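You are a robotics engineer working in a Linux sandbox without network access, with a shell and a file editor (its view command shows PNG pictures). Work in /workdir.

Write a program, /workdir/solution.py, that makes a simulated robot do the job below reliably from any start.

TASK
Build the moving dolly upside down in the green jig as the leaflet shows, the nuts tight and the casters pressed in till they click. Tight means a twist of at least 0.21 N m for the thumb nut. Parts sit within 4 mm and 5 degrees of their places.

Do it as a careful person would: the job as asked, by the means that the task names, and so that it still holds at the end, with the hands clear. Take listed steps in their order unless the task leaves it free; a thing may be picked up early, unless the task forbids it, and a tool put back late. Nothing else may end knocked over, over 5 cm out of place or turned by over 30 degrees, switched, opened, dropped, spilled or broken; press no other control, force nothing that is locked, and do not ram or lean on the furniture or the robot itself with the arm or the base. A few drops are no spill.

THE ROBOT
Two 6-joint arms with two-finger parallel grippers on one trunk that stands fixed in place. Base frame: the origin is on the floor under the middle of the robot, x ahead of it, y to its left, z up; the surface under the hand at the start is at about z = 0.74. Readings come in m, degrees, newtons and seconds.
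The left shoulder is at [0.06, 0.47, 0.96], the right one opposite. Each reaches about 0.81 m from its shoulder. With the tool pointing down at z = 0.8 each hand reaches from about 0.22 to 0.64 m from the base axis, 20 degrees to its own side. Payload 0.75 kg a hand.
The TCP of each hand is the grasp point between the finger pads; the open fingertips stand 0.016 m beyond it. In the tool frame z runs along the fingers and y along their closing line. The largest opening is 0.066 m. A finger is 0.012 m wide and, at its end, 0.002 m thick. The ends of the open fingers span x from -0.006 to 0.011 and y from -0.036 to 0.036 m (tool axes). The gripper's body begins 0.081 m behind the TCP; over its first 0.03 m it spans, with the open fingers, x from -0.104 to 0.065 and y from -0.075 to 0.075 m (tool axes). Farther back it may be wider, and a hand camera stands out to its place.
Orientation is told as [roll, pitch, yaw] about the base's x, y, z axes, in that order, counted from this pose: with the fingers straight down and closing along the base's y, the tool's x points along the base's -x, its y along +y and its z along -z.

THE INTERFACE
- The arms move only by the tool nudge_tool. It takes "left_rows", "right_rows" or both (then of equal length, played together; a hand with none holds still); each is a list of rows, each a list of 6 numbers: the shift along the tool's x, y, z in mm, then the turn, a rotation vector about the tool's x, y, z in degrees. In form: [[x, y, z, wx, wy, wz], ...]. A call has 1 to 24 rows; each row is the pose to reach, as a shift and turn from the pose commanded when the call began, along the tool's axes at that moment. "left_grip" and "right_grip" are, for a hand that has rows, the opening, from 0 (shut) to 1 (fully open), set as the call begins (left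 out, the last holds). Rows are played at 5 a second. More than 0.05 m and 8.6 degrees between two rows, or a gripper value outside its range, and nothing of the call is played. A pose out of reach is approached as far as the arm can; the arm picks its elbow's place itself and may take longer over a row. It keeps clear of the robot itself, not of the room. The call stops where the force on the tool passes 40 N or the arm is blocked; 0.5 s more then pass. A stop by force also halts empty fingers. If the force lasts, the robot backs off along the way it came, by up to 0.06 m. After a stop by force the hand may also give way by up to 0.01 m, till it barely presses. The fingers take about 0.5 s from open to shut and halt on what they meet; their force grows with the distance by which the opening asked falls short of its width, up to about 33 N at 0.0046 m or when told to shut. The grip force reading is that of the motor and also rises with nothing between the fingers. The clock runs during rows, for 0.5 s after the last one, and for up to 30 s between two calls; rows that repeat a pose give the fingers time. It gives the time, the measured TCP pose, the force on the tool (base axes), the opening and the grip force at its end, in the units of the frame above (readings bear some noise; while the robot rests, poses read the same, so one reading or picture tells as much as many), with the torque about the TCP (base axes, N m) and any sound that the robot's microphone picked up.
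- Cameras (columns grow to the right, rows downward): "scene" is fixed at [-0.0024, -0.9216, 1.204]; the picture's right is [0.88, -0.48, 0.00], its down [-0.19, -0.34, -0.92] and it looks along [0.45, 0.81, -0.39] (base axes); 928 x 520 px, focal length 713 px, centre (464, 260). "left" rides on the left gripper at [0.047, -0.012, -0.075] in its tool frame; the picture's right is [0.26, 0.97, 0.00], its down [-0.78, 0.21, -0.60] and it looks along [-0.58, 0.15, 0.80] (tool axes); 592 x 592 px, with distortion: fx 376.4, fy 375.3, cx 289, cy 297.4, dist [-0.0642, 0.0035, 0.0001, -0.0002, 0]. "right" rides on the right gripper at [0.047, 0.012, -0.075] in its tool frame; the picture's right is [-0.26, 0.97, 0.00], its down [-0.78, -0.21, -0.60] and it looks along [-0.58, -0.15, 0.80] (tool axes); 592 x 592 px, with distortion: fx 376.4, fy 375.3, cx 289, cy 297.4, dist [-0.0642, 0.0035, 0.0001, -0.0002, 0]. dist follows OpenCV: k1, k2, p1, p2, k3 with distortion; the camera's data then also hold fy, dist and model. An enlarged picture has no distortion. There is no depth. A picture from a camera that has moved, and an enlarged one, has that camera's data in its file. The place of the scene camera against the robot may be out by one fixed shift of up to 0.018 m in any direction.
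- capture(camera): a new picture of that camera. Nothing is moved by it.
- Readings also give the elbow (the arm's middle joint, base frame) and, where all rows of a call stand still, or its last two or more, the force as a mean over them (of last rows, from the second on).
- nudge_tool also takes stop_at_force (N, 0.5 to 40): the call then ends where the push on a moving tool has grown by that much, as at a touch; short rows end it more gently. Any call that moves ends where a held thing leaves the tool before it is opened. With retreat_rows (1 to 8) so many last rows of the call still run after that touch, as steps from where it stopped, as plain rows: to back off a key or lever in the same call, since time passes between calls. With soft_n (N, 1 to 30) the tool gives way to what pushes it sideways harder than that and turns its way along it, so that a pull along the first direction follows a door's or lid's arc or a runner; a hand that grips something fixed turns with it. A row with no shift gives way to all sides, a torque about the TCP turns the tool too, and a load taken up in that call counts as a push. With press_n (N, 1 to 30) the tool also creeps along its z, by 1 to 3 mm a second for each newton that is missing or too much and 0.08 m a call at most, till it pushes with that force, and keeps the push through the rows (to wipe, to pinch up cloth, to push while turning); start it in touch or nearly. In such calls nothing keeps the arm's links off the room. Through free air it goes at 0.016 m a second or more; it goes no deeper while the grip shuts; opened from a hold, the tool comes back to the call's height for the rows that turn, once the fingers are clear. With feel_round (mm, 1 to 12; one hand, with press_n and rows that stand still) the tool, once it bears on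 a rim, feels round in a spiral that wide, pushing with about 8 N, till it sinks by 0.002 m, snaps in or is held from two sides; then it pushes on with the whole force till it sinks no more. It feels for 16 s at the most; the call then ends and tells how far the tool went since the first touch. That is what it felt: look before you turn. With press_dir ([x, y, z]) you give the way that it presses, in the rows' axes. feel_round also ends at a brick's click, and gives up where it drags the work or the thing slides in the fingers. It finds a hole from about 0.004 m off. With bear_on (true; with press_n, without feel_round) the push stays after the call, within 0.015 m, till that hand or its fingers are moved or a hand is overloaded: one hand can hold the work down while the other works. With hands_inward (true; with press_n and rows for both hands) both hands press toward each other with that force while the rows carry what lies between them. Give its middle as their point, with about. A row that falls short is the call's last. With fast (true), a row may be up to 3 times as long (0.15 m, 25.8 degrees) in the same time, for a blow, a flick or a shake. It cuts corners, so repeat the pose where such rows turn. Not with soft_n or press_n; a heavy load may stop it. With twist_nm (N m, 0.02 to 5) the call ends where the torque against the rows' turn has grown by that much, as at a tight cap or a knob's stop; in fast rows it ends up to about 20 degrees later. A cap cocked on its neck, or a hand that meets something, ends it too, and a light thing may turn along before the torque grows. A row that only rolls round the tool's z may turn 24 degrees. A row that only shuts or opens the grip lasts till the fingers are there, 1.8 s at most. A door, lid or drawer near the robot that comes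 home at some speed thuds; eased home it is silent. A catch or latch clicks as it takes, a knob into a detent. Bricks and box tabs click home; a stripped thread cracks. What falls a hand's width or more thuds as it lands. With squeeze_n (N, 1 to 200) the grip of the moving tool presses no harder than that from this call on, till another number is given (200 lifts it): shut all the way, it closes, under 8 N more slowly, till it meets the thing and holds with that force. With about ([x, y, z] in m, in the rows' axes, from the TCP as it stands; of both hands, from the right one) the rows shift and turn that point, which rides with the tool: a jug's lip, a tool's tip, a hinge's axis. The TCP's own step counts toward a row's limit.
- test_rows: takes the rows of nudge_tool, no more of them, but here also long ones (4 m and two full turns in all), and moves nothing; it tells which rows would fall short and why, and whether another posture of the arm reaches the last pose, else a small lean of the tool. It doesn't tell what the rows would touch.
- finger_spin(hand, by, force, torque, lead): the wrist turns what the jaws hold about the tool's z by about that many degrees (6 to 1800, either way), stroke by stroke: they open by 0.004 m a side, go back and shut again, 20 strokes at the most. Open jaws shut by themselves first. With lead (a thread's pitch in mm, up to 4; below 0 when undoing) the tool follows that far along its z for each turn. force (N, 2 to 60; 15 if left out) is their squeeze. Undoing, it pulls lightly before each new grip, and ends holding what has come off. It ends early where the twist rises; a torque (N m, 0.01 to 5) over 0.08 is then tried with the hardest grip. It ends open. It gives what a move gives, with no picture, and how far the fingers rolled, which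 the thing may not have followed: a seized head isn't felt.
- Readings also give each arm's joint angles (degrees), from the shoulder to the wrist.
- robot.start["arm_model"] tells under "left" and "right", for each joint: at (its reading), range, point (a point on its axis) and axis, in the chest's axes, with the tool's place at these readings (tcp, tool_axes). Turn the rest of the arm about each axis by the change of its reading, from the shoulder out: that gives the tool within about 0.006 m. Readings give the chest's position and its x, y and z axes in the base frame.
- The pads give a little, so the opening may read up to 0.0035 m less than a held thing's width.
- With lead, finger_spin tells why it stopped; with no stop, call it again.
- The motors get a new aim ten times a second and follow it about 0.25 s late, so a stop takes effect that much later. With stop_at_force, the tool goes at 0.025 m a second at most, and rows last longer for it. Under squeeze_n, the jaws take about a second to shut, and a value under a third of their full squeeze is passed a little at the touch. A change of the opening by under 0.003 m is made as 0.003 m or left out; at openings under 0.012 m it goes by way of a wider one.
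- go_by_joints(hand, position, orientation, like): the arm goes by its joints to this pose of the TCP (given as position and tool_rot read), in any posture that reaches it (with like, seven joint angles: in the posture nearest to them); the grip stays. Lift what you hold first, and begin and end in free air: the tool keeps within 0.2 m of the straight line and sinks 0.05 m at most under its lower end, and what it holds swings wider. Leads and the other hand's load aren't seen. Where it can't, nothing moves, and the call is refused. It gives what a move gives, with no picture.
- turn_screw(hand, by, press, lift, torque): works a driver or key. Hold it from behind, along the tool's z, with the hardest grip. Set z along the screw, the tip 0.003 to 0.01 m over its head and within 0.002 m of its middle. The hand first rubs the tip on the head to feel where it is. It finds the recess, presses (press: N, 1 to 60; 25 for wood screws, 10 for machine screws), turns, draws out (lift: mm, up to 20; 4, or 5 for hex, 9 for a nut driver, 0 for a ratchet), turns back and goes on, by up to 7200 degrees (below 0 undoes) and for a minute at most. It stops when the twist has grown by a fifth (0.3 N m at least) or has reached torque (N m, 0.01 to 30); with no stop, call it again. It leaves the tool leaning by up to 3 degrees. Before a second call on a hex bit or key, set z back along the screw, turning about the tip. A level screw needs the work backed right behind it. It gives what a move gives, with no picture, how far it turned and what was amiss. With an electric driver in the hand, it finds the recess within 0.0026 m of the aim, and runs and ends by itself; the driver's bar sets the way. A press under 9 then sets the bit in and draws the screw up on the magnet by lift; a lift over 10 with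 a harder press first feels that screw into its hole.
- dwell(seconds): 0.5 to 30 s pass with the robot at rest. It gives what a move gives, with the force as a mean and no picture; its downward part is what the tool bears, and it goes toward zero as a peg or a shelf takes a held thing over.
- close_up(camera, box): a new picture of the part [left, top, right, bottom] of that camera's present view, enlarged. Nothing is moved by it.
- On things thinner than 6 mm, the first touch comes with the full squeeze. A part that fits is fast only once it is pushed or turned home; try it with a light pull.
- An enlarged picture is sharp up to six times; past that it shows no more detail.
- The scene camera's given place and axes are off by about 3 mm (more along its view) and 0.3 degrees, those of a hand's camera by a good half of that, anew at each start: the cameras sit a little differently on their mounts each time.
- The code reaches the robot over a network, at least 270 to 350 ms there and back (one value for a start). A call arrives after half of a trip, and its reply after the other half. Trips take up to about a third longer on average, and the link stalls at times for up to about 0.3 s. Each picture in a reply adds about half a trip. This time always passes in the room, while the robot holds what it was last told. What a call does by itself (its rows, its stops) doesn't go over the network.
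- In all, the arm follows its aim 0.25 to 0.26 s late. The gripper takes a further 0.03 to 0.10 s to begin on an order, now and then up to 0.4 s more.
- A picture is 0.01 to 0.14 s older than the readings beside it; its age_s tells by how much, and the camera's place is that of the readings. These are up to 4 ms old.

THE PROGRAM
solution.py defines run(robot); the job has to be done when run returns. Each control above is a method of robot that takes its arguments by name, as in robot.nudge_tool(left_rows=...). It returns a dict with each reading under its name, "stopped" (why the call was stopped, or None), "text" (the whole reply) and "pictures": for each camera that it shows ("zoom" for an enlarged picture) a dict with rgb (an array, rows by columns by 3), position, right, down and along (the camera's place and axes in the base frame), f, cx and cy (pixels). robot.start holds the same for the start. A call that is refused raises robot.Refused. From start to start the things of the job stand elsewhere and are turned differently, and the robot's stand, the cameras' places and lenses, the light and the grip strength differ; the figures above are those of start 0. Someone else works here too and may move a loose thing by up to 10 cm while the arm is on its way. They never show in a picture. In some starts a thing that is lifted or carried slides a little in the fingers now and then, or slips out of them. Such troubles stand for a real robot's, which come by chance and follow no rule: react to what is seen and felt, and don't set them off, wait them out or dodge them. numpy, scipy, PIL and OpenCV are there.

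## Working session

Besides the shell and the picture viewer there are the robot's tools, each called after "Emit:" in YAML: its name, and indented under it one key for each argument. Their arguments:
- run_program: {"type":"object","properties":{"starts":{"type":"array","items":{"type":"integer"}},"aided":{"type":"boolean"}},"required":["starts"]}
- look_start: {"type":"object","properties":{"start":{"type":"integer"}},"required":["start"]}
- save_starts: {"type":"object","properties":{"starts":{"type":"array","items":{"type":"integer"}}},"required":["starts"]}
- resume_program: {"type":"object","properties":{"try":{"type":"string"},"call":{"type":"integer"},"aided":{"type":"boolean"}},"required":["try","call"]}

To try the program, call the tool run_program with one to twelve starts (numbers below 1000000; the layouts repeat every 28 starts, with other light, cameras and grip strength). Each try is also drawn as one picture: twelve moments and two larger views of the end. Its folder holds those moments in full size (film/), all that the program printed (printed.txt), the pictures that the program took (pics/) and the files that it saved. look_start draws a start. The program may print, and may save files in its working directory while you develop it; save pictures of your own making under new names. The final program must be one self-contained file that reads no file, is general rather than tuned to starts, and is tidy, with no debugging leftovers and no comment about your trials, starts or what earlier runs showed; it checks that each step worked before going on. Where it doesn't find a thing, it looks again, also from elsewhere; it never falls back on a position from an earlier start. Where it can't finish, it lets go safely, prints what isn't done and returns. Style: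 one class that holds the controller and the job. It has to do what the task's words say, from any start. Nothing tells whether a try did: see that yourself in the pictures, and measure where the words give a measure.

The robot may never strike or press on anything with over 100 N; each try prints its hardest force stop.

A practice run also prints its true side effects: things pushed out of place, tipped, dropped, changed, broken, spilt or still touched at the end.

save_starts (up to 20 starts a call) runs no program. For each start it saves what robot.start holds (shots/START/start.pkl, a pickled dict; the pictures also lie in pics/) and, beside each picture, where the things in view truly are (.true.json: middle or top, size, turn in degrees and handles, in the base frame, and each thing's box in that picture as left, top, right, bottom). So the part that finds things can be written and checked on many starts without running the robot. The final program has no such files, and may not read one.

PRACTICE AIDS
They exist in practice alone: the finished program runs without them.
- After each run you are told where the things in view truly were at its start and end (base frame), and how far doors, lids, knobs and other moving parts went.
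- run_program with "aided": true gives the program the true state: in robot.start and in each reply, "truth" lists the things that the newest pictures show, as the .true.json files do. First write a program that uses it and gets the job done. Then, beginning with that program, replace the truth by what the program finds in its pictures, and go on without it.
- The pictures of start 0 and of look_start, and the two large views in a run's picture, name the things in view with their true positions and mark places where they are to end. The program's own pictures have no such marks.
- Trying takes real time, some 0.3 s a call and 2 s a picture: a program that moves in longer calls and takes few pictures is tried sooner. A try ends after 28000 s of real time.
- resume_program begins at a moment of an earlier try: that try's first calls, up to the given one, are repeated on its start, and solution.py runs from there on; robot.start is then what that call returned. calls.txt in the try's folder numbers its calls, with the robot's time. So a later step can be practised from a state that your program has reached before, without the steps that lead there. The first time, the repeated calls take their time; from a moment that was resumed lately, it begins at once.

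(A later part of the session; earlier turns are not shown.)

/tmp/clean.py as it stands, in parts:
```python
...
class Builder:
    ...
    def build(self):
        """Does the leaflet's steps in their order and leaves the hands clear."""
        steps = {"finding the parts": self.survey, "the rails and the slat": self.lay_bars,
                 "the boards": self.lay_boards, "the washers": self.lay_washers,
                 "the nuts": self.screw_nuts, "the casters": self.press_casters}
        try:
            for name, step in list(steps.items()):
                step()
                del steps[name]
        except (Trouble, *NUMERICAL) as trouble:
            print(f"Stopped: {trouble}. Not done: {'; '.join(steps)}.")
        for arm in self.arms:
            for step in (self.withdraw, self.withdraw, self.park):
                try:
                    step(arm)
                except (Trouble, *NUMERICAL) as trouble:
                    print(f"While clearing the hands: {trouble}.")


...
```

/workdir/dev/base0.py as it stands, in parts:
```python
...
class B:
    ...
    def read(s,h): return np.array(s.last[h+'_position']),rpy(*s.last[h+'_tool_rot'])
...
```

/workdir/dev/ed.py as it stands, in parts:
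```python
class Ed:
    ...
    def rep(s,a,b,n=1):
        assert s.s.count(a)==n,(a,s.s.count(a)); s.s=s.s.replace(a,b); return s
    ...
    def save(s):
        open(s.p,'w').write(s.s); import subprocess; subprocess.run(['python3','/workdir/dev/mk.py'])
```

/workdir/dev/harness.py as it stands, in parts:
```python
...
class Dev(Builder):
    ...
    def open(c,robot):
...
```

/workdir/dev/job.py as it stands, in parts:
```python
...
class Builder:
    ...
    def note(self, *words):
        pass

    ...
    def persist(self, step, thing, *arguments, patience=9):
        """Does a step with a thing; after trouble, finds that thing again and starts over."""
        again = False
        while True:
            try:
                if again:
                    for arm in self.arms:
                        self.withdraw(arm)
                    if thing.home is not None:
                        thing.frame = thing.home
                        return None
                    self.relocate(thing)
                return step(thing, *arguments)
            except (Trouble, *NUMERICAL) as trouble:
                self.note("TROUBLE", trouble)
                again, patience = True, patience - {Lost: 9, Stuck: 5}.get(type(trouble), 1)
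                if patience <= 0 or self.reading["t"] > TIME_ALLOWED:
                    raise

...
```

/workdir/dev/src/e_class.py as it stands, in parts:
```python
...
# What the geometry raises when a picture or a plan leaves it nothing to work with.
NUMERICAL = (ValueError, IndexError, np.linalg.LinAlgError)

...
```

```bash
cd /workdir; sed -n 560,1180p /tmp/clean.py | cut -c1-125 | head -c 29500
```

```text
        found = fit(form, frame, views, doubt, near, prior, (14,) * int(form.long) + (7, 5, 3, 3))
        found.score = found.quality * np.clip(likeness(form, found.frame, views, maps) + 0.6, 0, 1)
        found.score *= plausible(form, found.frame, others)
        return found

    for attempt in range(3):
        for group, rank in groups:
            if np.isfinite(rank.max()):
                guess = group[rank.argmax()].copy()
                rank[norm(step_to(group, guess)[:, 3:], axis=1) < 0.5] = -np.inf
                doubt, toppled = pivoted(spread, guess[:3, :3] @ pivot), form.long and guess[2, 2] < 0.5
                fits.append(scored(guess if toppled else search(form, guess, views, doubt, maps, 6, 64), doubt, guess))
        best = likeliest(*fits)
        if best.score > beyond_doubt(form) + 0.06 or best.score < 0.2:
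            break
        if form is FORMS["caster"]:
            groups += [(group, cover(form, group, views, maps)) for group in best.frame @ FORKS[attempt::2]]
    if form.long and best.frame[2, 2] < 0.9:
        return likeliest(best, scored(best.frame @ OVERTURNED, spread, None))
    if form.long and best.frame[2, 3] < 1.5 and best.frame[2, 2] < np.cos(rad(1.5)):
        flat = scored(levelled(best.frame), loose(3, 1, 0.3, 2), None)
        return flat if flat.score > best.score - 0.1 else best
    return best


def match_edges(form, guesses, views, spread, others):
    """The best fit by edges alone, for bare metal that mirrors the colours around it."""
    views, near = best_views(views, form, guesses[0], 4), neighbours(form, guesses[0], others)
    fits = [fit(form, guess, views, spread, near) for guess in guesses if views]
    for found in fits:
        found.score = 0.9 * found.quality * plausible(form, found.frame, others)
    return likeliest(*fits)


def neighbours(form, frame, others):
    return [other for other in others if other.kind != "leaflet" and touching(other, frame[:3, 3], form.size + 70)]


def pivoted(spread, lever):
    """A pose covariance whose turns are about a point this far from the origin."""
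    change = np.eye(6)
    change[:3, 3:] = np.cross(np.eye(3), lever)
    return change @ spread @ change.T


def touching(thing, point, gap):
    """Whether a point is within some gap of a thing's bounding box."""
    local = spot(inverse(thing.frame), point)
    return norm(local - np.clip(local, thing.form.corners.min(0), thing.form.corners.max(0))) < gap


def depth_in(thing, points):
    """How deep each point lies in a thing; below zero outside it."""
    local = carry(inverse(thing.frame), points)
    return np.max([-(local @ body.planes[:, :3].T + body.planes[:, 3]).max(1) for body in thing.form.bodies], 0)


def gap_between(thing, other):
    return min(-depth_in(a, carry(b.frame, b.form.hull)).max() for a, b in ((thing, other), (other, thing)))


# Where other parts have rings that could pass for a washer.
RINGS = {"washer": [(0, 0, 0)], "nut": [(0, 0, 0)], "board": [(-SOCKET_Y, 0, BOARD), (SOCKET_Y, 0, BOARD)],
         "caster": [(0, 0, 4), AXLE - 3 * Y, AXLE + 3 * Y]}


def plausible(form, frame, others):
    """From 0 to 1, whether a shape can be at a pose: steadily borne, inside nothing, and not already known."""
    middle, points = form.points.mean(0), carry(frame, np.r_[form.points, form.hull])
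    place, borne, share = spot(frame, middle), points[:, 2] < 4, 1.0
    core = carry(frame, form.points - min(5, form.size / 13) * form.normals)
    for other in others:
        if touching(other, place, form.size + 20):
            twin = other.form is form and norm(spot(other.frame, middle) - place) < 15
            if twin or other.score > SURE and (depth_in(other, core) > 1.5).mean() > 0.25:
                return 0.0
            for at in RINGS.get(other.kind, ()) if form is FORMS["washer"] else ():
                share *= np.interp(norm(spot(other.frame, at) - place), [4, 8, 20, 22], [0, 0.7, 0.7, 1])
            borne |= depth_in(other, points) > -4
    footing = ((points[borne] - place) @ circle(1, 0).T).max(0, initial=-np.inf).min()
    return (points[:, 2].min() > -6) * share * (1.0 if footing > (0 if form.long else -form.size) else 0.6)


CORNER = np.array([-330.0, -620.0])
CELLS = (800, 1260)
PLAN_STEP = 3
PLAN = np.stack(np.meshgrid(*(np.arange(0, n, PLAN_STEP) + c for n, c in zip(CELLS, CORNER)), indexing="ij"), -1)


def cell_of(points):
    """The index into the plan under some points."""
    return tuple(np.clip((points[..., :2] - CORNER) / PLAN_STEP, 0, np.array(PLAN.shape[:2]) - 1).astype(int).T)


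def plan(views, colour, height):
    """A colour's odds laid onto a level plane and averaged, steep near views counting most."""
    total, weights = -0.005, 0.005
    for view in views:
        lens = np.array([[view.focal, 0, SIDE / 2], [0, view.focal, SIDE / 2], [0, 0, 1]]) @ view.frame[:3, :3].T
        mapping = lens @ np.c_[PLAN_STEP * Y, PLAN_STEP * X, np.r_[CORNER, height] - view.frame[:3, 3]]
        flags = cv2.INTER_LINEAR | cv2.WARP_INVERSE_MAP
        value, seen = (cv2.warpPerspective(np.float32(image), mapping, PLAN.shape[1::-1], flags=flags)
                       for image in (odds(view, colour), ~view.blind))
        eye, along = view.frame[:3, 3], view.frame[:3, 2]
        x, y, z = np.float32(PLAN[:, :1, 0] - eye[0]), np.float32(PLAN[:1, :, 1] - eye[1]), float(height - eye[2])
        squared, ahead = x * x + y * y + z * z, x * along[0] + y * along[1] + z * along[2] > 0
        weight = ahead * (z * z / squared) ** 2 * 300 ** 2 / np.maximum(squared, 200 ** 2)
        total, weights = total + weight * value, weights + weight * seen
    return total / weights


def footprints(image, length, width, area):
    """The places (score, x, y, yaw) where a bar, or a disc if there is no length, best stands out in a plan."""
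    reach = int((length or width) / 2 / PLAN_STEP) + 6
    x, y = PLAN_STEP * np.mgrid[-reach:reach + 1, -reach:reach + 1]
    best, heading = np.zeros(image.shape, np.float32), np.zeros(image.shape)
    for yaw in rad(np.arange(0, 180, 5)) if length else [0]:
        u, v = x * np.cos(yaw) + y * np.sin(yaw), y * np.cos(yaw) - x * np.sin(yaw)
        out = np.maximum(np.abs(u) - length / 2, np.abs(v) - width / 2) if length else np.hypot(u, v) - width / 2
        inside, around = out < 0, (out > 2) & (out < 11)
        kernel = np.float32(inside / inside.sum() - 0.5 * around / around.sum())
        score = cv2.filter2D((image + 1) / 2, -1, kernel, borderType=cv2.BORDER_CONSTANT) * area
        best, heading = np.maximum(best, score), np.where(score > best, yaw, heading)
    places = []
    while len(places) < 30 and best.max() > 0.15:
        cell = np.unravel_index(best.argmax(), best.shape)
        places.append((best[cell], *PLAN[cell], heading[cell]))
        along = (PLAN - PLAN[cell]) @ about(Z, heading[cell])[:2, :2]
        best[np.hypot(np.maximum(np.abs(along[..., 0]) - length / 2, 0), along[..., 1]) < 0.75 * width] = 0
    return places


# For each kind: its colour, the length and width of its footprint, and that footprint's heights.
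LOOKS = {"board": ("wood", 320, 50, (BOARD,)), "rail": ("wood", 206, 52, (BAR,)), "slat": ("wood", 210, 40, (BAR,)),
         "rack": ("oak", 285, 40, (RACK_TOP,)), "holder": ("tan", 250, 36, (6,)),
         "caster": ("red", 0, 46, (20, 36)), "nut": ("dark", 0, 29, (12,)), "washer": ("grey", 0, 26, (2, 15))}
CASTER_RESTS = ((about(X, rad(93.5)), 14), (about(X, rad(-93.5)), 14), (about(Y, rad(52)), 25))
# The poses of a caster that leave its wheel where it is.
FORKS = np.array([pose(AXLE, about(Y, rad(np.arange(0, 360, 15) + 7.5 * k)) @ about(Z, np.pi * side)) @ pose(-AXLE)
                  for side in (0, 1) for k in (0, 1)])
OVERTURNED = pose(BAR * Z, about(X, np.pi))
TWISTS = pose(np.zeros(3), about(Z, rad([0, -12, 12])))


def slants(angles):
    """The level orientation, and those tilted by some angles all round."""
    return turn(np.vstack([np.zeros(3)] + [circle(rad(angle), 0, sides=8) for angle in angles]))


def rolled(kind, angles):
    """The poses of a bar that lies over the table's origin, rolled about its length by some angles."""
    form, axes = FORMS[kind], about(X, rad(angles))
    return pose(-np.c_[(axes @ form.points.mean(0))[:, :2], (axes[:, 2] @ form.corners.T).min(1)], axes)


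def guesses_for(kind, x, y, yaw, level, height, askew):
    """Groups of poses in which a kind may rest at a place, and their spread."""
    yaws = about(Z, rad(np.arange(0, 360, 12)))
    if kind == "caster":
        rests = CASTER_RESTS + ((np.eye(3), RACK_TOP + AXLE[2] - level),) * askew
        groups = [pose([x, y, level + lift] - yaws @ rest @ AXLE, yaws @ rest) for rest, lift in rests]
        return groups, loose(3, 4, 12 + 8 * askew, 8)
    if kind == "nut":
        rests = [pose([[x, y, level + NUT]]), pose([[x, y, level + NUT]], about(X, np.pi)),
                 pose([x, y, level + 14], yaws @ about(X, np.pi / 2))]
        return [rest @ twist for rest in rests for twist in TWISTS], loose(3, 1 + 3 * askew, 2 + 15 * askew, 6)
    if kind == "washer":
        return [pose([x, y, level + height], slants((25, 55) if askew else (25,)))], loose(3, 4, 12, 1)
    if askew:
        tilts = np.array([about(Y, rad(pitch)) @ about(X, rad(roll))
                          for pitch in (-12, -6, 0, 6, 12) for roll in (-30, -15, 0, 15, 30)])
        shifts = pose([[0, aside, lift] for aside in (-10, 0, 10) for lift in (0, JIG_TOP)])
        beds = pose([x, y, 0], about(Z, yaw)) @ shifts
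        toppled = (beds @ rolled(kind, [90, -90, 130, -130])[:, None]).reshape(-1, 1, 4, 4)
        return [pose([x, y, level + height], about(Z, yaw) @ tilts) @ pose(-height * Z), *toppled], loose(6, 6, 6, 3)
    return [pose([[x, y, level]], about(Z, yaw))], loose(4, 0.7, 0.5, 2)


def sightings(kind, views, area, levels, others, count, askew=False):
    """The best matches of a kind within an area of the plan, resting on one of the levels."""
    colour, length, width, heights = LOOKS[kind]
    places = [(*place, level, height) for level in levels for height in heights
              for place in footprints(plan(views, colour, level + height), length, width, area)]
    rivals = [other for other in others if (kind, other.kind) != ("washer", "holder")]
    alike = [other for other in others if other.form.long and colour in other.form.colours]

    def promise(place):
        score, x, y, yaw = place[:4]
        explained = any(touching(other, [x, y, middle_of(other)[2]], 12)
                        and abs(other.frame[:3, 1] @ about(Z, yaw)[:, 0]) < 0.2 for other in alike)
        return score / (1 + explained)

    found, tried, pivot = [], [], AXLE * (kind == "caster")
    for score, x, y, yaw, level, height in sorted(places, key=promise, reverse=True):
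        top = [x, y, level + height + 3 * (height < 8)]
        taken = any(touching(other, top, 1 + 6 * (other.form.size < 20)) for other in rivals
                    if other.kind != "jig" and (kind != "caster" or other.kind == "caster"))
        if taken or any(np.hypot(x - a, y - b) < 0.6 * width for a, b in tried):
            continue
        tried.append((x, y))
        guesses, spread = guesses_for(kind, x, y, yaw, level, height, askew)
        found.append(match(FORMS[kind], guesses, views, spread, others, pivot))
        if sum(match.score > beyond_doubt(FORMS[kind]) for match in found) == count or len(found) == count + 6:
            break
    return sorted(found, key=lambda match: -match.score)


def joined(things):
    """Several things as one shape, as far as fitting needs it."""
    edges, bodies = [], []
    for thing in things:
        old, axes = thing.form.edges, thing.frame[:3, :3].T
        edges.append(np.c_[carry(thing.frame, old[:, :3]), carry(thing.frame, old[:, 3:6]),
                           old[:, 6:9] @ axes, old[:, 9:12] @ axes, old[:, 12]])
        bodies += [SimpleNamespace(planes=body.planes @ inverse(thing.frame)) for body in thing.form.bodies]
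    return SimpleNamespace(edges=np.vstack(edges), bodies=bodies, size=JIG.size)


def top_of(thing):
    return carry(thing.frame, thing.form.corners)[:, 2].max()


def middle_of(thing):
    return spot(thing.frame, thing.form.points.mean(0))


def table_top(views):
    """The cells of the plan that lie between the table's near, right and left edges."""
    bare, x, y = plan(views, "table", 0), PLAN[:, 0, 0], PLAN[0, :, 1]

    def rise(profile, places, allowed):
        return places[np.argmax(np.convolve(profile, np.repeat([1, -1], 6), "same") - 99 * ~allowed)]

    lengthwise, across = bare[:, np.abs(y) < 400].mean(1), bare[np.abs(x) < 170].mean(0)
    near = rise(lengthwise, x, (x < -160) & (x > -300))
    right, left = rise(across, y, (y < -450) & (y > -600)), rise(-across, y, (y > 500) & (y < 620))
    return (PLAN[..., 0] > near) & (PLAN[..., 1] > right) & (PLAN[..., 1] < left)


def find_leaflet(views):
    form = FORMS["leaflet"]
    guesses = pose([[x, y, 0] for x in range(180, 320, 15) for y in range(-160, 161, 20)])
    views = sorted(views, key=lambda view: -shown(view, form, pose([240, 0, 0])))[:8]
    maps = colour_maps(form, views)
    frame = search(form, guesses[cover(form, guesses, views, maps).argmax()], views, loose(15, 0.1, 0.1, 4), maps)
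    return fit(form, frame, views, loose(8, 0.3, 0.3, 2), reaches=(20, 12, 7, 4), slack=1.5)
# ---------------------------------------------------------------- arms

UPPER_ARM, FOREARM, HAND = np.hypot(60, 300), 300.0, 199.7
CRANK = np.arctan2(60, 300)
TOOL_AXES = np.array([[0.0, 0, 1], [0, 1, 0], [-1, 0, 0]])
LOWEST = rad([-120, -80, 14, -130, 14, -166])
HIGHEST = rad([120, 68.5, 160, 130, 119, 166])
FRICTION = rad([0.27, 0.75, 0.48, 0.12, 0.1, 0.33])
WIDE = 66
STIFFNESS = 1000 * np.array([170, 170, 170, 22, 22, 22])


def forward(joints, longer=(0, 0)):
    """The tool's pose from the shoulder."""
    q = np.moveaxis(joints, -1, 0)
    out = (UPPER_ARM + longer[0]) * np.sin(q[1] + CRANK) + (FOREARM + longer[1]) * np.sin(q[1] + q[2])
    up = (UPPER_ARM + longer[0]) * np.cos(q[1] + CRANK) + (FOREARM + longer[1]) * np.cos(q[1] + q[2])
    axes = about(Z, q[0]) @ about(Y, q[1] + q[2] - np.pi / 2) @ about(X, q[3]) @ about(Y, q[4])
    axes = axes @ about(X, q[5]) @ TOOL_AXES
    return pose(np.stack([out * np.cos(q[0]), out * np.sin(q[0]), up], -1) + HAND * axes[..., 2], axes)


def backward(frame, longer=(0, 0)):
    """The joints for a pose from the shoulder, with the elbow up and the wrist bent forward."""
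    wrist = frame[..., :3, 3] - HAND * frame[..., :3, 2]
    upper, fore = UPPER_ARM + longer[0], FOREARM + longer[1]
    span = np.clip(norm(wrist, axis=-1), 20, upper + fore - 0.01)
    bearing = np.arctan2(wrist[..., 1], wrist[..., 0])
    slant = np.arctan2(norm(wrist[..., :2], axis=-1), wrist[..., 2])
    shoulder = slant - np.arccos((upper ** 2 + span ** 2 - fore ** 2) / (2 * upper * span)) - CRANK
    forearm = slant + np.arccos((fore ** 2 + span ** 2 - upper ** 2) / (2 * fore * span))
    rest = about(Y, np.pi / 2 - forearm) @ about(Z, -bearing) @ frame[..., :3, :3] @ TOOL_AXES.T
    return np.stack([bearing, shoulder, forearm - shoulder, np.arctan2(rest[..., 1, 0], -rest[..., 2, 0]),
                     np.arccos(np.clip(rest[..., 0, 0], -1, 1)),
                     np.arctan2(rest[..., 0, 1], rest[..., 0, 2])], -1)


def levers(joints):
    """How strongly the arm's weight pulls on each joint, from -1 to 1."""
    q = np.moveaxis(joints, -1, 0)
    level, slope = np.sin(q[1] + q[2]), -np.cos(q[1] + q[2])
    roll = -level * np.sin(q[3]) * np.sin(q[4])
    pitch = level * np.cos(q[3]) * np.cos(q[4]) - slope * np.sin(q[4])
    return np.stack([0 * level, (np.sin(q[1] + CRANK) + level) / 2, level, roll, pitch, 0 * level], -1)


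def sag(joints):
    return levers(joints) * rad([0, 1.3, 0.6, 0.55, 0.45, 0])


def strain(joints):
    """A cost for postures near the ends of the arm's reach; infinite beyond them."""
    margin = np.minimum(joints - LOWEST, HIGHEST - joints)
    cost = (np.maximum(0, 1 - margin / rad([10, 5, 42, 30, 12, 15])) ** 2 * [1, 1, 12, 2, 2, 1]).sum(-1)
    return np.where((margin > 0).all(-1), cost, np.inf)


# An arm's errors: place and turn of its shoulder, joint offsets, bending under its own weight,
# link lengths, and place and turn of its camera.
ERROR_SPREAD = np.r_[200, 200, 40, rad([0.4, 0.4, 20]), rad([0.01, 1, 1, 3, 3, 3]),
                     rad([0.01, 0.5, 0.5, 0.3, 0.3, 0.01]), 1, 1, 0.6, 0.6, 0.6, rad([0.2, 0.2, 0.2])]


def shoulder_frame(arm, errors):
    return moved(pose(arm.shoulder), errors[:6])


def camera_frame(arm, joints, errors=None):
    errors = arm.errors if errors is None else errors
    true = joints + errors[6:12] + errors[12:18] * levers(joints)
    return shoulder_frame(arm, errors) @ forward(true, errors[18:20]) @ moved(inverse(arm.fingers), errors[20:])


def tool_frame(arm, joints):
    """Where the fingers truly are when the joints read so."""
    return camera_frame(arm, joints) @ arm.fingers


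def joints_for(arm, frame):
    """What the joints read when the fingers truly are at this pose."""
    errors = arm.errors
    bend = moved(inverse(arm.fingers), errors[20:]) @ arm.fingers
    flange = inverse(shoulder_frame(arm, errors)) @ frame @ inverse(bend)
    joints = backward(flange, errors[18:20]) - errors[6:12]
    return joints - errors[12:18] * levers(joints)


def pushing(arm, joints, force, point):
    """How far the joints must aim beyond a posture for a point on the tool to push with a force."""
    local = spot(inverse(tool_frame(arm, joints)), point)
    return force @ slopes(lambda q: spot(tool_frame(arm, q), local), joints, [1e-5] * 6) / STIFFNESS


def adjust(arm):
    """Fits the arm's errors to all its sightings of things whose place is known."""
    joints = np.array([s.joints for s in arm.sightings])
    relative = np.array([s.relative for s in arm.sightings])
    wanted = np.array([s.frame for s in arm.sightings])
    scales = np.array([s.scale for s in arm.sightings])

    def misses(errors):
        return (scales @ step_to(camera_frame(arm, joints, errors) @ relative, wanted)[..., None]).ravel()

    for rounds_done in range(5):
        miss, rates = misses(arm.errors), slopes(misses, arm.errors, 1e-4 * ERROR_SPREAD)
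        weight = np.repeat(1 / (1 + (miss.reshape(-1, 6) ** 2).sum(1) / 30), 6)
        weight = np.maximum(weight, 1.0 if rounds_done < 2 else 0.0)
        matrix = rates.T @ (rates * weight[:, None]) + np.diag(ERROR_SPREAD ** -2)
        arm.errors = arm.errors - np.linalg.solve(matrix, rates.T @ (weight * miss) + arm.errors / ERROR_SPREAD ** 2)
    arm.doubt = inverse(matrix)


# ---------------------------------------------------------------- room

GAPS = (0, 1, 2, 4, 6, 9, 14, 20)


def relief(things):
    """The height of the things over each square millimetre of the table, widened by each gap."""
    height = np.zeros(CELLS, np.float32)
    for thing in things:
        for body in thing.form.bodies:
            corners = carry(thing.frame, body.corners)[:, :2] - CORNER
            low = np.clip(np.floor(corners.min(0)), 0, CELLS).astype(int)
            high = np.clip(np.ceil(corners.max(0)) + 1, 0, CELLS).astype(int)
            x, y = np.arange(low[0], high[0])[:, None] + CORNER[0], np.arange(low[1], high[1]) + CORNER[1]
            top = np.full((len(x), len(y)), np.inf, np.float32)
            bottom = -top
            for a, b, c, d in body.planes @ inverse(thing.frame):
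                level = -(a * x + b * y + d - 0.2) / (c if abs(c) > 1e-4 else 1e-4)
                top, bottom = (np.minimum(top, level), bottom) if c > -1e-4 else (top, np.maximum(bottom, level))
            patch = height[low[0]:high[0], low[1]:high[1]]
            patch[:] = np.maximum(patch, np.where(top >= bottom, top, 0))
    layers = [height.astype(np.float16)]
    for widen in np.diff(GAPS):
        height = cv2.dilate(height, cv2.getStructuringElement(cv2.MORPH_ELLIPSE, (2 * widen + 1,) * 2))
        layers.append(height.astype(np.float16))
    return np.stack(layers, -1)


def clearance(room, points):
    """About how far each point is from the relief, up to the widest gap; below zero inside it."""
    cell = np.clip(np.rint(points[..., :2] - CORNER), 0, np.array(CELLS) - 1).astype(int)
    over = points[..., 2:].astype(np.float32) - room[cell[..., 0], cell[..., 1]]
    gaps = np.float32(np.r_[0, GAPS[:-1]])
    distance = np.minimum(np.hypot(gaps, np.maximum(over, 0)).min(-1), GAPS[-1])
    return np.where(over[..., 0] < 0, over[..., 0], distance)


def hand_shape():
    """Points on the shut gripper, the way each moves as it opens, and the extra room each needs."""
    points, ways = [], []
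    for side in (-1, 1):
        blade = finger_blade(side, 0).edges
        fine, coarse = wire(blade, 4), wire(blade, 11)
        points += [fine[fine[:, 2] > -4], coarse[coarse[:, 2] <= -4], wire(finger_root(side, 0).edges, 24)]
        ways += [np.tile(side * Y / 2, (sum(map(len, points[-3:])), 1))]
    for body in (block(64, 152, -112, -81), block(26, 44, -96, -63, (58, 0)), block(84, 66, -165, -108, (-72, 0)),
                 block(56, 56, -235, -112)):
        points.append(np.r_[wire(body.edges, 26), skin(body, 34)[0]])
        ways.append(0 * points[-1])
    points = np.vstack(points)
    return points, np.vstack(ways), np.clip(-points[:, 2] / 20, 0, 4)


HAND_POINTS, HAND_WAYS, HAND_SPARE = hand_shape()


def hand_gap(room, tools, openings):
    """The least clearance of the gripper at each of some poses."""
    openings, gaps = np.broadcast_to(openings, len(tools)), [[]]
    for first in range(0, len(tools), 400):
        points = HAND_POINTS + HAND_WAYS * openings[first:first + 400, None, None]
        gaps.append((clearance(room, carry(tools[first:first + 400], points)) - HAND_SPARE).min(1))
    return np.concatenate(gaps)


def resting_height(room, form, frame):
    """The level on which a shape would rest if it were lowered, or None if it would not lie steady."""
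    points = carry(frame, np.r_[form.points, form.hull])
    cell = np.clip(np.rint(points[:, :2] - CORNER), 0, np.array(CELLS) - 1).astype(int)
    under, around = room[cell[:, 0], cell[:, 1], 0], room[cell[:, 0], cell[:, 1], 5]
    level = float(around.max())
    local = (points - points.mean(0)) @ frame[:3, :3] if form.long else points - points.mean(0)
    borne = local[under > level - 0.7, :2] / np.abs(local[:, :2]).max(0)
    steady = all((borne * sign > 0.45).all(1).any() for sign in ([1, 1], [1, -1], [-1, 1], [-1, -1]))
    return level if steady and (form.long or under.min() > level - 0.7) else None


def rests_of(kind):
    """The poses in which a kind can lie at the table's origin."""
    yaws = about(Z, rad(np.arange(0, 360, 15)))
    if kind == "caster":
        return np.concatenate([pose(lift * Z - yaws @ rest @ AXLE, yaws @ rest) for rest, lift in CASTER_RESTS])
    if kind == "nut":
        return np.r_[pose(NUT * Z, yaws), pose(13.85 * Z, yaws @ about(X, np.pi / 2))]
    return pose(-FORMS[kind].corners[:, 2].min() * Z, about(Z, rad([0, 90, 0, 90, 30, 60, 120, 150])))


# ---------------------------------------------------------------- grips

TIP = np.array([3.0, 0, 16])
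DOWN = np.diag([-1.0, 1, -1])


def grip_set(rows):
    """Grips from rows of (fingertips' middle, tool axes, width, cost, purpose) in a thing's own frame.

    A grip's purpose is to "fit" the thing, only to "turn" it over, or only to "shift" it as it lies.
    """
    tips, axes, widths, costs, purposes = (np.array(column) for column in zip(*rows))
    return SimpleNamespace(poses=pose(tips, axes) @ pose(-TIP), widths=1.0 * widths, costs=costs, purposes=purposes)


def leaning(lean, roll=0):
    return about(X, rad(roll)) @ about(Y, rad(lean)) @ DOWN


def bar_grips(widths, top, offsets, pinned=True):
    """Across a bar of these widths at the fingertips' three heights, by its faces where it has toppled, or by a pin."""
    rows = [([x, 0, z], leaning(lean, roll), width,
             (x / 25) ** 2 + (lean / 45) ** 2 + (roll / 7) ** 2 + (z - 7) ** 2 / 12 + 2 * (lean < -35), "fit")
            for x in offsets for z, width in zip((7, 11, 14), widths) for lean in range(-50, 51, 10)
            for roll in (-12, -6, 0, 6, 12) if z + width / 2 * np.sin(rad(abs(roll))) < top - 4]
    rows += [([x, widths[0] / 2 - 12, top / 2], about(X, -np.pi / 2) @ leaning(lean), top,
              (x / 25) ** 2 + (lean / 45) ** 2, "turn")
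             for x in (-40, 0, 40) for lean in range(-45, 46, 15)]
    rows += [([PITCH_X, 0, top + 10] + 4 * axes[:, 2], axes, 7.5, 14, "turn")
             for lean in (-45, -30, 30, 45) for axes in about(Z, rad(np.arange(0, 360, 30))) @ leaning(lean) if pinned]
    return grip_set(rows)


def rim_tip(lean, depth):
    """Where the fingertips are when they reach some depth past the middle of a disc."""
    return [-2 * np.cos(rad(lean)), 0, 0] + leaning(lean)[:, 2] * depth


def washer_grips():
    """By the rim: past it on a peg, or with the very tips where it lies flat."""
    rows = [(rim_tip(lean, 3), leaning(lean), 26, (lean / 25) ** 2, "fit") for lean in range(-50, 51, 5)]
    for lean in range(-30, 31, 10):
        along = leaning(lean)[:, 0]
        rows.append((4.8 * np.sign(along[2]) * along, leaning(lean), 26, 6 + (lean / 12) ** 2, "fit"))
    return grip_set(rows)


def nut_grips():
    """By the rim, from above or, to turn it over, from below."""
    rows = [(about(Z, rad(yaw)) @ rim_tip(lean, depth), about(Z, rad(yaw)) @ leaning(lean, roll), FLATS,
             (lean / 25) ** 2 + (roll / 7) ** 2 + (yaw / 9) ** 2 + (3 - depth) / 2, "fit")
            for lean in (-55, -48, -40, -30, -20, -10, 0, 10, 20, 30, 40, 48, 55)
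            for depth in (3, 0) for yaw in (0, -12, 12) for roll in (0, -12, 12)]
    flipped = np.array([1, -1, -1])
    return grip_set(rows + [(rim_tip(lean, 0) * flipped, leaning(lean) * flipped[:, None], FLATS, 1, "turn")
                            for lean in (-70, -60, -50, -40, -30, 0, 30, 40, 50, 60, 70)])


def caster_grips():
    """By the faces of the fork, by its edges, by the stem, or by the tread of the wheel."""
    rows = []
    for flip, flare in ((1, 0.36), (-1, 0.21)):
        flipped = np.array([flip, flip, 1])
        rows += [([4, 0, 17], leaning(lean) * flipped, 27, (lean / 30) ** 2 + 2 * (lean == 0) + (flip < 0),
                  "fit" if abs(lean) < 35 else "turn") for lean in range(-60, 61, 10)]
        for side in (-1, 1):
            lying = np.array([Z, side * X, side * Y]).T
            for lean in (-45, -30, -15, 0, 15, 30, 38, 45, 52):
                axes = leaning(lean)
                past_corner = [15.8, 0, 8.8] + 14 * axes[:, 2] + (4.8 + 14 * flare) * axes[:, 0]
                tip = [1.3, 0, 0] + lying @ (past_corner if lean > 10 else [6 - lean / 12, 0, -2])
                rows.append((tip, about(Y, rad(5.2)) @ lying @ axes * flipped, 35, (lean / 60) ** 2, "turn"))
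            for lean, along in ((-40, 9), (-18, 9.5), (3 if flip < 0 else -5, 11)):
                for axes in (lying @ leaning(lean, roll) for roll in (-46, -33, -18, 0, 18, 33, 46)):
                    rows.append((4 * unit(axes[:, 2] * [1, 1, 0]) - along * Z, axes * flipped, 9.2, 2, "turn"))
            rows += [(AXLE - 4 * side * Y, about(Y, rad(22 + yaw)) @ lying @ leaning(lean) * flipped, 50,
                      2 + (lean / 50) ** 2, "shift")
                     for yaw in (-44, -22, 0, 22, 44) for lean in (-45, -30, 0, 30, 45)
                     if yaw + lean > -40 and (yaw < 40 or lean > -10)]
    return grip_set(rows)


GRIPS = {"slat": bar_grips((40, 40, 40), BAR, (-80, -60, -40, -20, 0, 20, 40, 60, 80)),
         "rail": bar_grips((56, 56, 52), BAR, (-50, -30, -15, 0, 15, 30, 50)),
         "board": bar_grips((50, 50), BOARD, (-50, -30, -15, 0, 15, 30, 50), pinned=False),
         "washer": washer_grips(), "nut": nut_grips(), "caster": caster_grips()}
SYMMETRY = {kind: pose(np.zeros(3), about(Z, np.arange(count) * 2 * np.pi / count))
            for kind, count in (("slat", 2), ("rail", 2), ("board", 2), ("washer", 24), ("nut", 10), ("caster", 1))}
SPINS = SYMMETRY["washer"]
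SLIDES = pose(np.outer([-7, 7, -14, 14], X))


def slips(form):
    """Ways in which a shape may have swung or slid between the pads, in the tool frame."""
    pad, angles = TIP - 4 * Z, np.array([6] if form.long else [8, 16, 30, 45, 60])
    return np.r_[pose(pad, about(Y, rad(np.r_[angles, -angles]))) @ pose(-pad), pose([7 * X, -7 * X, 6 * Z, -6 * Z])]


def efforts(arm, room, frames, poses, widths, axial=False, lenient=False):
    """For each frame of a thing and each grip, how awkward it is for an arm; infinite if impossible.

    The hand must also be able to rise from there and, if axial, to draw back along its fingers.
    """
    tools = frames[:, None] @ poses
    slant = np.degrees(np.arccos(np.clip(-tools[..., 2, 2], -1, 1)))
    wrist = spot(tools, (-HAND - 60) * Z) - arm.shoulder - arm.errors[:3]
    likely = (slant < 68 + 10 * lenient) & (np.abs(tools[..., 2, 1]) < 0.75 + 0.1 * lenient)
    likely &= (wrist[..., 0] > 150) | (wrist[..., 2] > 0) | lenient
    cost, limit = np.where(likely, np.maximum(slant - 50, 0) / 5, np.inf), 14 + 16 * lenient
    exits = [] if lenient else [shifted(tools, 45 * Z)] + [tools @ pose(-70 * Z)] * axial
    for weight, there in zip((1, 0.2, 0.2), [tools] + exits):
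        if (cost < limit).any():
            cost[cost < limit] += weight * strain(joints_for(arm, there[cost < limit]))
    likely = cost < li
```

```bash
cd /workdir; cat dev/mk.py dev/final.py; grep -n -B3 -A2 '^# -----' /tmp/clean.py | head -90; sed -n '1150,1185p' /tmp/clean.py
```

```text
import glob
open('/workdir/dev/job.py','w').write(''.join(open(f).read() for f in sorted(glob.glob('/workdir/dev/src/[a-z]_*.py'))))
"""job.py without its notes -> argv[1]"""
import ast,sys,re
src=open('/workdir/dev/job.py').read(); lines=src.split('\n'); drop=set()
for n in ast.walk(ast.parse(src)):
    if isinstance(n,ast.Expr) and isinstance(n.value,ast.Call) and isinstance(n.value.func,ast.Attribute) and n.value.func.attr=='note': drop|=set(range(n.lineno-1,n.end_lineno))
    if isinstance(n,ast.FunctionDef) and n.name=='note': drop|=set(range(n.lineno-1,n.end_lineno+1))
out='\n'.join(l for k,l in enumerate(lines) if k not in drop)
assert '.note' not in out; compile(out,'s','exec'); open(sys.argv[1],'w').write(out)
print(len(out.split('\n')),'lines;',sum(len(l)>120 for l in out.split('\n')),'over 120')
18-X, Y, Z = np.eye(3)
19-
20-
21:# ---------------------------------------------------------------- poses
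22-
23-def turn(vector):
--
97-    return np.stack([(function(at + d) - value) / d.sum() for d in np.diag(steps)], -1)
98-
99-
100:# ---------------------------------------------------------------- shapes
101-
102-def solid(corners, colour=None):
--
181-                           hull=wire(edges[edges[:, 12] > 0], spacing))
182-
183-
184:# ---------------------------------------------------------------- parts
185-
186-JIG_TOP, BAR, BOARD, STUD, DOWEL = 12.0, 21.0, 18.0, 54.5, 38.0
--
262-    "caster": caster_shape(),
263-}
264-JIG = FORMS["jig"]
265:# ---------------------------------------------------------------- pictures
266-
267-SIDE = 640
--
803-    maps = colour_maps(form, views)
804-    frame = search(form, guesses[cover(form, guesses, views, maps).argmax()], views, loose(15, 0.1, 0.1, 4), maps)
805-    return fit(form, frame, views, loose(8, 0.3, 0.3, 2), reaches=(20, 12, 7, 4), slack=1.5)
806:# ---------------------------------------------------------------- arms
807-
808-UPPER_ARM, FOREARM, HAND = np.hypot(60, 300), 300.0, 199.7
--
915-    arm.doubt = inverse(matrix)
916-
917-
918:# ---------------------------------------------------------------- room
919-
920-GAPS = (0, 1, 2, 4, 6, 9, 14, 20)
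--
1002-    return pose(-FORMS[kind].corners[:, 2].min() * Z, about(Z, rad([0, 90, 0, 90, 30, 60, 120, 150])))
1003-
1004-
1005:# ---------------------------------------------------------------- grips
1006-
1007-TIP = np.array([3.0, 0, 16])
--
1121-    return np.where(likely, cost, np.inf)
1122-
1123-
1124:# ---------------------------------------------------------------- finding guides by touch
1125-
1126-def feet_of(kind):
--
1165-    guides.weights /= guides.weights.max()
1166-
1167-
1168:# ---------------------------------------------------------------- the controller and the job
1169-
1170-COUNTS = {"board": 2, "rack": 1, "rail": 2, "slat": 1, "holder": 1, "caster": 4, "nut": 4, "washer": 4}


def best_aim(guides):
    """The shift that most likely gets all feet in."""
    shifts = np.r_[np.zeros((1, 3)), guides.cloud[:400] * [0.9, 0.9, 0.6]]
    return shifts[(entry_chances(guides, foot_places(guides, shifts)).prod(-1) @ guides.weights).argmax()]


def learn_from_miss(guides, feet):
    """Weighs the guesses anew after the feet stayed out; of two, a much lower one has probably gone in."""
    chances, high, low = entry_chances(guides, feet[:, :2]), feet[:, 2].argmax(), feet[:, 2].argmin()
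    if feet[high, 2] > feet[low, 2] + 2:
        guides.weights *= (1.1 - chances[:, high]) * (0.3 + chances[:, low])
    else:
        guides.weights *= (1.15 - chances.prod(1)) * (2 - chances).prod(1)
    guides.weights /= guides.weights.max()


# ---------------------------------------------------------------- the controller and the job

COUNTS = {"board": 2, "rack": 1, "rail": 2, "slat": 1, "holder": 1, "caster": 4, "nut": 4, "washer": 4}
# The thread's pitch, how far a nut slides on before the thread begins, and where its middle ends.
PITCH, NOSE, SEATED = 1.25, 5.2, JIG_TOP + BAR + BOARD + 2 + NUT
# How far a caster drops into a hole, how near a stud a nut must be on it, and the opening round a nut.
DROP, ON_STUD, ROUND_NUT = 8.0, 9.0, 42
TIME_ALLOWED = 5400
# The places each camera looks at to cover its side of the table.
TOURS = {"right": ((150, 0), (-120, -120), (-110, -340), (50, -380), (200, -400), (350, -380), (220, -250), (60, -230)),
         "left": ((-130, 100), (-90, 250), (110, 250), (110, 430), (-90, 430))}
# Views of the jig for the left arm, mirrored for the right: place, distance, lean and roll.
JIG_VIEWS = ((0, 20, 400, (0.3, 0), 0), (0, 0, 330, (0.1, -0.3), 50), (0, 40, 260, (0.5, -0.3), -60),
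             (-30, 80, 240, (0.3, 0.3), -130), (0, 0, 300, (0, 0), 140), (40, 60, 220, (0.1, -0.5), 90),
             (-40, 60, 230, (0.7, -0.7), 0), (0, -60, 260, (-0.2, -0.6), -100))
# Ever wider detours: the height the hand keeps above, and how far it draws in towards the shoulder.
DETOURS = ((0, 0), (45, 0), (75, 0), (75, 60), (105, 0), (105, 70), (145, 0), (145, 70), (145, 140), (210, 120))
```

```bash
cd /workdir; sed -n 74,79p runs/041_start62/calls.txt | cut -c1-300; ls runs/041_start62; cat dev/harness.py | head -80
```

```text
74 182.1 s nudge_tool
75 182.4 s capture
76 185.7 s nudge_tool
77 186.7 s go_by_joints
78 188.0 s nudge_tool
79 189.5 s nudge_tool
arms.pkl
calls.pkl
calls.txt
film
film.png
log.txt
moves.pkl
pics
printed.txt
solution.py
v0005.pkl
v0007.pkl
v0009.pkl
v0011.pkl
v0014.pkl
v0016.pkl
v0018.pkl
v0020.pkl
v0022.pkl
v0024.pkl
v0026.pkl
v0028.pkl
v0030.pkl
v0032.pkl
v0034.pkl
v0036.pkl
v0038.pkl
v0041.pkl
v0043.pkl
v0045.pkl
v0047.pkl
v0050.pkl
v0052.pkl
v0054.pkl
v0056.pkl
v0058.pkl
v0060.pkl
v0062.pkl
v0064.pkl
v0066.pkl
v0069.pkl
v0075.pkl
v0082.pkl
v0084.pkl
v0086.pkl
v0088.pkl
v0094.pkl
v0097.pkl
v0101.pkl
v0105.pkl
v0107.pkl
v0113.pkl
v0116.pkl
v0120.pkl
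v0122.pkl
v0125.pkl
v0128.pkl
v0134.pkl
v0136.pkl
v0141.pkl
v0144.pkl
v0150.pkl
v0152.pkl
v0156.pkl
v0160.pkl
v0162.pkl
v0165.pkl
v0169.pkl
v0175.pkl
v0178.pkl
v0182.pkl
v0184.pkl
v0187.pkl
v0189.pkl
v0191.pkl
v0195.pkl
v0197.pkl
v0200.pkl
v0206.pkl
v0208.pkl
v0213.pkl
v0217.pkl
v0219.pkl
v0221.pkl
v0223.pkl
v0229.pkl
v0232.pkl
v0236.pkl
v0238.pkl
v0241.pkl
v0244.pkl
v0246.pkl
v0249.pkl
v0251.pkl
v0255.pkl
v0261.pkl
v0265.pkl
v0269.pkl
v0271.pkl
v0274.pkl
v0276.pkl
v0278.pkl
v0281.pkl
v0283.pkl
v0285.pkl
v0291.pkl
v0293.pkl
v0297.pkl
v0299.pkl
v0302.pkl
v0304.pkl
v0310.pkl
v0313.pkl
v0317.pkl
v0319.pkl
v0322.pkl
v0324.pkl
v0330.pkl
v0333.pkl
v0337.pkl
v0339.pkl
v0341.pkl
v0344.pkl
v0346.pkl
v0352.pkl
v0354.pkl
v0358.pkl
v0360.pkl
v0363.pkl
v0365.pkl
v0371.pkl
v0373.pkl
v0377.pkl
v0382.pkl
v0387.pkl
v0390.pkl
v0393.pkl
v0396.pkl
v0399.pkl
v0402.pkl
v0405.pkl
v0408.pkl
v0411.pkl
v0414.pkl
v0417.pkl
v0420.pkl
v0423.pkl
v0426.pkl
v0429.pkl
v0432.pkl
v0435.pkl
v0438.pkl
v0441.pkl
v0444.pkl
v0447.pkl
v0450.pkl
v0453.pkl
v0456.pkl
v0459.pkl
v0462.pkl
v0465.pkl
v0469.pkl
v0476.pkl
v0479.pkl
v0485.pkl
v0487.pkl
v0491.pkl
v0496.pkl
v0501.pkl
v0504.pkl
v0507.pkl
v0510.pkl
v0513.pkl
v0516.pkl
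v0520.pkl
v0526.pkl
v0529.pkl
v0533.pkl
v0535.pkl
v0537.pkl
v0539.pkl
v0545.pkl
v0547.pkl
v0551.pkl
v0556.pkl
v0561.pkl
v0564.pkl
v0567.pkl
v0570.pkl
v0573.pkl
v0576.pkl
v0580.pkl
v0588.pkl
v0590.pkl
v0596.pkl
v0598.pkl
v0602.pkl
v0606.pkl
v0611.pkl
v0614.pkl
v0617.pkl
v0620.pkl
v0623.pkl
v0626.pkl
v0630.pkl
v0636.pkl
v0640.pkl
v0642.pkl
v0645.pkl
v0647.pkl
v0650.pkl
v0656.pkl
v0659.pkl
v0664.pkl
v0667.pkl
v0673.pkl
v0676.pkl
v0680.pkl
v0684.pkl
v0687.pkl
v0693.pkl
v0696.pkl
v0700.pkl
v0702.pkl
v0710.pkl
v0713.pkl
v0719.pkl
v0722.pkl
v0726.pkl
v0728.pkl
v0736.pkl
v0738.pkl
v0744.pkl
v0746.pkl
v0751.pkl
v0753.pkl
v0759.pkl
v0762.pkl
v0766.pkl
v0770.pkl
v0772.pkl
v0778.pkl
v0786.pkl
v0788.pkl
v0790.pkl
v0792.pkl
v0794.pkl
v0796.pkl
v0799.pkl
v0805.pkl
v0808.pkl
v0812.pkl
v0816.pkl
v0818.pkl
v0824.pkl
v0827.pkl
v0831.pkl
v0833.pkl
v0841.pkl
v0843.pkl
v0849.pkl
v0851.pkl
v0856.pkl
v0859.pkl
v0865.pkl
v0867.pkl
v0871.pkl
v0875.pkl
v0877.pkl
v0883.pkl
v0886.pkl
v0890.pkl
v0892.pkl
v0899.pkl
v0902.pkl
v0904.pkl
v0907.pkl
v0909.pkl
import os
os.environ.setdefault('OPENBLAS_NUM_THREADS','1')
import sys,pickle,time,traceback
import job
from job import *
np.set_printoptions(precision=2,suppress=True,linewidth=200)
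def fmt(w):
    if isinstance(w,(float,np.floating)): return '%.2f'%w
    if isinstance(w,np.ndarray):
        if w.shape==(4,4): return '<%.1f %.1f %.1f | %.1f %.1f %.1f>'%(*w[:3,3],*Rotation.from_matrix(w[:3,:3]).as_euler('xyz',degrees=True))
        if w.shape==(6,): return '[%.1f %.1f %.1f | %.2f %.2f %.2f]'%(*w[:3],*np.degrees(w[3:]))
    return str(w)
class Timeout(Exception): pass
class Dev(Builder):
    limit=3400
    def __init__(s,robot):
        s.f=open('log.txt','w',buffering=1); s.n=0; s.t0=time.process_time(); s.calls=[]
        super().__init__(robot)
    def note(s,*w):
        if w[0] in('TROUBLE','FAILED') and not isinstance(w[1],Trouble): traceback.print_exc(file=s.f)
        print('%4d %6.1f c%.0f'%(s.n,s.reading['t'],time.process_time()-s.t0),*[fmt(x) for x in w],file=s.f)
    def call(s,control,**k):
        if s.reading['t']>s.limit: raise Timeout()
        r=super().call(control,**k); s.n+=1
        s.calls.append((s.n,control,k,{a:b for a,b in r.items() if a!='pictures'}))
        for l in r.get('text','').split('\n'):
            if control!='capture' and not l.startswith(('t:','left_','right_','chest','left joints','right joints','stops so far')) and l.strip(): s.note('  >>',control,l[:300])
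        return r
    def send(s,arm,commands,grip=None,**k):
        r=super().send(arm,commands,grip,**k); s.moves=getattr(s,'moves',[]); s.moves.append((s.n,arm.name,np.array(commands),s.joints(arm))); return r
    def look(s,arm):
        v=super().look(arm); v.n=s.n
        pickle.dump(dict(jpg=cv2.imencode('.png',v.rgb)[1],joints=v.joints,opening=v.opening,arm=v.arm,frame=v.frame,focal=v.focal,fingers=arm.fingers,table=v.table),open('v%04d.pkl'%s.n,'wb'))
        return v
    def mark(s,label):
        st={k:v for k,v in vars(s).items() if k not in('robot','f','calls','rooms','reading','t0')}
        os.makedirs('/workdir/ck',exist_ok=True)
        pickle.dump(st,open('/workdir/ck/%s.pkl'%s.key(s.reading),'wb')); s.note('MARK',label,'call',s.n); print('MARK',label,s.n) if s.loud else 0
    loud=False
    @staticmethod
    def key(r): return '%.1f_%.2f_%.2f'%(r['t'],r['left_position'][0],r['right_position'][1])
    @classmethod
    def open(c,robot):
        import glob
        if robot.start['t']<1: return c(robot),False
        s=c.__new__(c); s.robot=robot; s.reading=robot.start; s.f=open('log.txt','w',buffering=1); s.t0=time.process_time(); s.calls=[]; s.rooms=[]; s.waiting=()
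        def d(f):
            t,a,b=map(float,os.path.basename(f)[:-4].split('_')); return abs(t-robot.start['t'])+300*abs(a-robot.start['left_position'][0])+300*abs(b-robot.start['right_position'][1])
        f=min(glob.glob('/workdir/ck/*.pkl'),key=d); vars(s).update(pickle.load(open(f,'rb'))); s.note('resumed',f,d(f))
        for t in s.things:
            if t.kind in FORMS: t.form=FORMS[t.kind]
            t.setbacks=getattr(t,'setbacks',0)
        return s,True
    def dump(s):
        pickle.dump(s.calls,open('calls.pkl','wb')); pickle.dump(s.arms,open('arms.pkl','wb')); pickle.dump(getattr(s,'moves',[]),open('moves.pkl','wb'))
def load_view(f,arm=None):
    d=pickle.load(open(f,'rb')); rgb=cv2.imdecode(d['jpg'],1)
    if not hasattr(load_view,'out'):
        load_view.out=develop(pickle.load(open('/workdir/shots/0/start.pkl','rb'))['pictures']['right']).outside
    v=SimpleNamespace(rgb=rgb,tone=np.uint8(cv2.GaussianBlur(15.7*np.sqrt(rgb.astype(np.float32)+8),(0,0),0.6)),focal=d['focal'],lens=np.array([[d['focal'],0,320],[0,d['focal'],320],[0,0,1]]),outside=load_view.out,backdrop=False,odds={},frame=d['frame'],joints=d['joints'],opening=d['opening'],arm=d['arm'],n=int(f[-8:-4]))
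    a=arm or SimpleNamespace(fingers=d['fingers'])
    bodies=[part(side,v.opening) for part in (finger_blade,finger_root) for side in (-1,1)]
    v.blind=v.outside|silhouette(seen_from(v,inverse(a.fingers)),[b.corners for b in bodies],4)
    if arm: v.frame=camera_frame(arm,v.joints)
    v.table=d.get('table',table_colour(v))
    if v.table is None: v.table=np.log([135,115,100])
    return v
def overlay(v,items,scale=1,crop=None,blind=True):
    im=v.rgb.copy()
    if blind: im[v.blind]=im[v.blind]//2+np.uint8([0,0,60])
    x0=y0=0
    if crop is not None:
        x0,y0,w=[int(c) for c in crop]; im=cv2.warpAffine(im,np.float32([[1,0,-x0],[0,1,-y0]]),(w,w))
    im=cv2.resize(im,None,fx=scale,fy=scale,interpolation=cv2.INTER_CUBIC if scale>=1 else cv2.INTER_AREA)
    for k,(form,frame) in enumerate(items):
        for p in outline(v,form,frame,step=max(1.5,4/scale)).pixels:
            cv2.circle(im,tuple(int(x) for x in((p-[x0,y0]+.5)*scale-.5)*16),10,(255,0,255) if k%2==0 else (0,255,255),-1,cv2.LINE_AA,4)
    if hasattr(v,'n'): cv2.putText(im,str(v.n),(3,14),0,.45,(255,255,0))
    return im
def sheet(ims,cols,out='/workdir/m.png'):
```

```bash
cd /workdir; cp -r dev/src dev/src_041; cat > dev/mk.py <<'E'
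import glob
open('/workdir/dev/job.py','w').write('\n\n\n'.join(open(f).read().strip('\n') for f in sorted(glob.glob('/workdir/dev/src/[a-z]_*.py')))+'\n')
E
cd dev; cat > /tmp/e1.py <<'E'
from ed import Ed
Ed('e_class.py').rep('''                self.note("TROUBLE", trouble)
''','''                self.note("TROUBLE", trouble)
                print(f"Setback with a {thing.kind}: {trouble}.")
''').rep('''                del steps[name]
''','''                del steps[name]
            print("The dolly is built.")
''').save()
E
PYTHONPATH=. python3 /tmp/e1.py; cd ..; python3 dev/mk.py; python3 dev/final.py /tmp/clean.py; python3 dev/names.py /tmp/clean.py | head; diff dev/src_041/e_class.py dev/src/e_class.py; grep -n -B3 '^# -----' /tmp/clean.py | grep -v '^--' | awk 'NF>1' | head -30; df -h /workdir | tail -1; du -sh runs; grep -n "^import\|^from\|open(" /tmp/clean.py; python3 -m pyflakes /tmp/clean.py 2>&1 | head -3
```

```text
2340 lines; 0 over 120
unused value slopes
unused length rectangle
unused width rectangle
unused z rectangle
unused at rectangle
unused at lathe
unused sides lathe
unused top pins
unused tip pins
unused plate caster_shape
908a909
>                 print(f"Setback with a {thing.kind}: {trouble}.")
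1180a1182
>             print("The dolly is built.")
18-X, Y, Z = np.eye(3)
21:# ---------------------------------------------------------------- poses
97-    return np.stack([(function(at + d) - value) / d.sum() for d in np.diag(steps)], -1)
100:# ---------------------------------------------------------------- shapes
181-                           hull=wire(edges[edges[:, 12] > 0], spacing))
184:# ---------------------------------------------------------------- parts
264-JIG = FORMS["jig"]
267:# ---------------------------------------------------------------- pictures
807-    return fit(form, frame, views, loose(8, 0.3, 0.3, 2), reaches=(20, 12, 7, 4), slack=1.5)
810:# ---------------------------------------------------------------- arms
919-    arm.doubt = inverse(matrix)
922:# ---------------------------------------------------------------- room
1006-    return pose(-FORMS[kind].corners[:, 2].min() * Z, about(Z, rad([0, 90, 0, 90, 30, 60, 120, 150])))
1009:# ---------------------------------------------------------------- grips
1125-    return np.where(likely, cost, np.inf)
1128:# ---------------------------------------------------------------- finding guides by touch
1169-    guides.weights /= guides.weights.max()
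1172:# ---------------------------------------------------------------- the controller and the job
/dev/vda        252G   18G   65G  22% /
16G	runs
6:from contextlib import suppress
7:from types import SimpleNamespace
9:import cv2
10:import numpy as np
11:from scipy.spatial import ConvexHull
12:from scipy.spatial.transform import Rotation
python3.13: No module named pyflakes
```

```bash
cd /workdir/dev; cat > /tmp/e1.py <<'E'
from ed import Ed
Ed('e_class.py').rep('NUMERICAL = (ValueError, IndexError, np.linalg.LinAlgError)','NUMERICAL = (ValueError, IndexError, ArithmeticError, np.linalg.LinAlgError, cv2.error)').save()
E
PYTHONPATH=. python3 /tmp/e1.py; cd ..; python3 dev/mk.py; python3 dev/dry.py 131.4 2>&1 | tail -8; python3 dev/final.py /workdir/solution.py; cp solution.py dev/clean_042.py; cd /tmp && python3 -c "
import importlib.util,time
t=time.time();s=importlib.util.spec_from_file_location('s','/workdir/solution.py');m=importlib.util.module_from_spec(s);s.loader.exec_module(m);print(m.run,time.time()-t)"
```

```text
  1449 c59 plans inf 7.89 False 0
  1449 c59 fetch caster right <2.0 17.0 8.5 | 171.6 -51.7 -83.4> 35.00 <42.1 -320.3 27.1 | 0.0 0.0 60.0>
  1489 c59 plans 0.22 0.22 False 0
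  1489 c59 fetch caster right <4.2 0.0 33.3 | 180.0 10.0 180.0> 27.00 <-78.0 -142.0 51.0 | 0.0 0.0 -90.0>
  1529 c60 DONE caster
  1554 c60 MARK press_casters
The dolly is built.
Maximum res 203.1
2340 lines; 0 over 120
<function run at 0x7f7bdf65bce0> 0.8936405181884766
```

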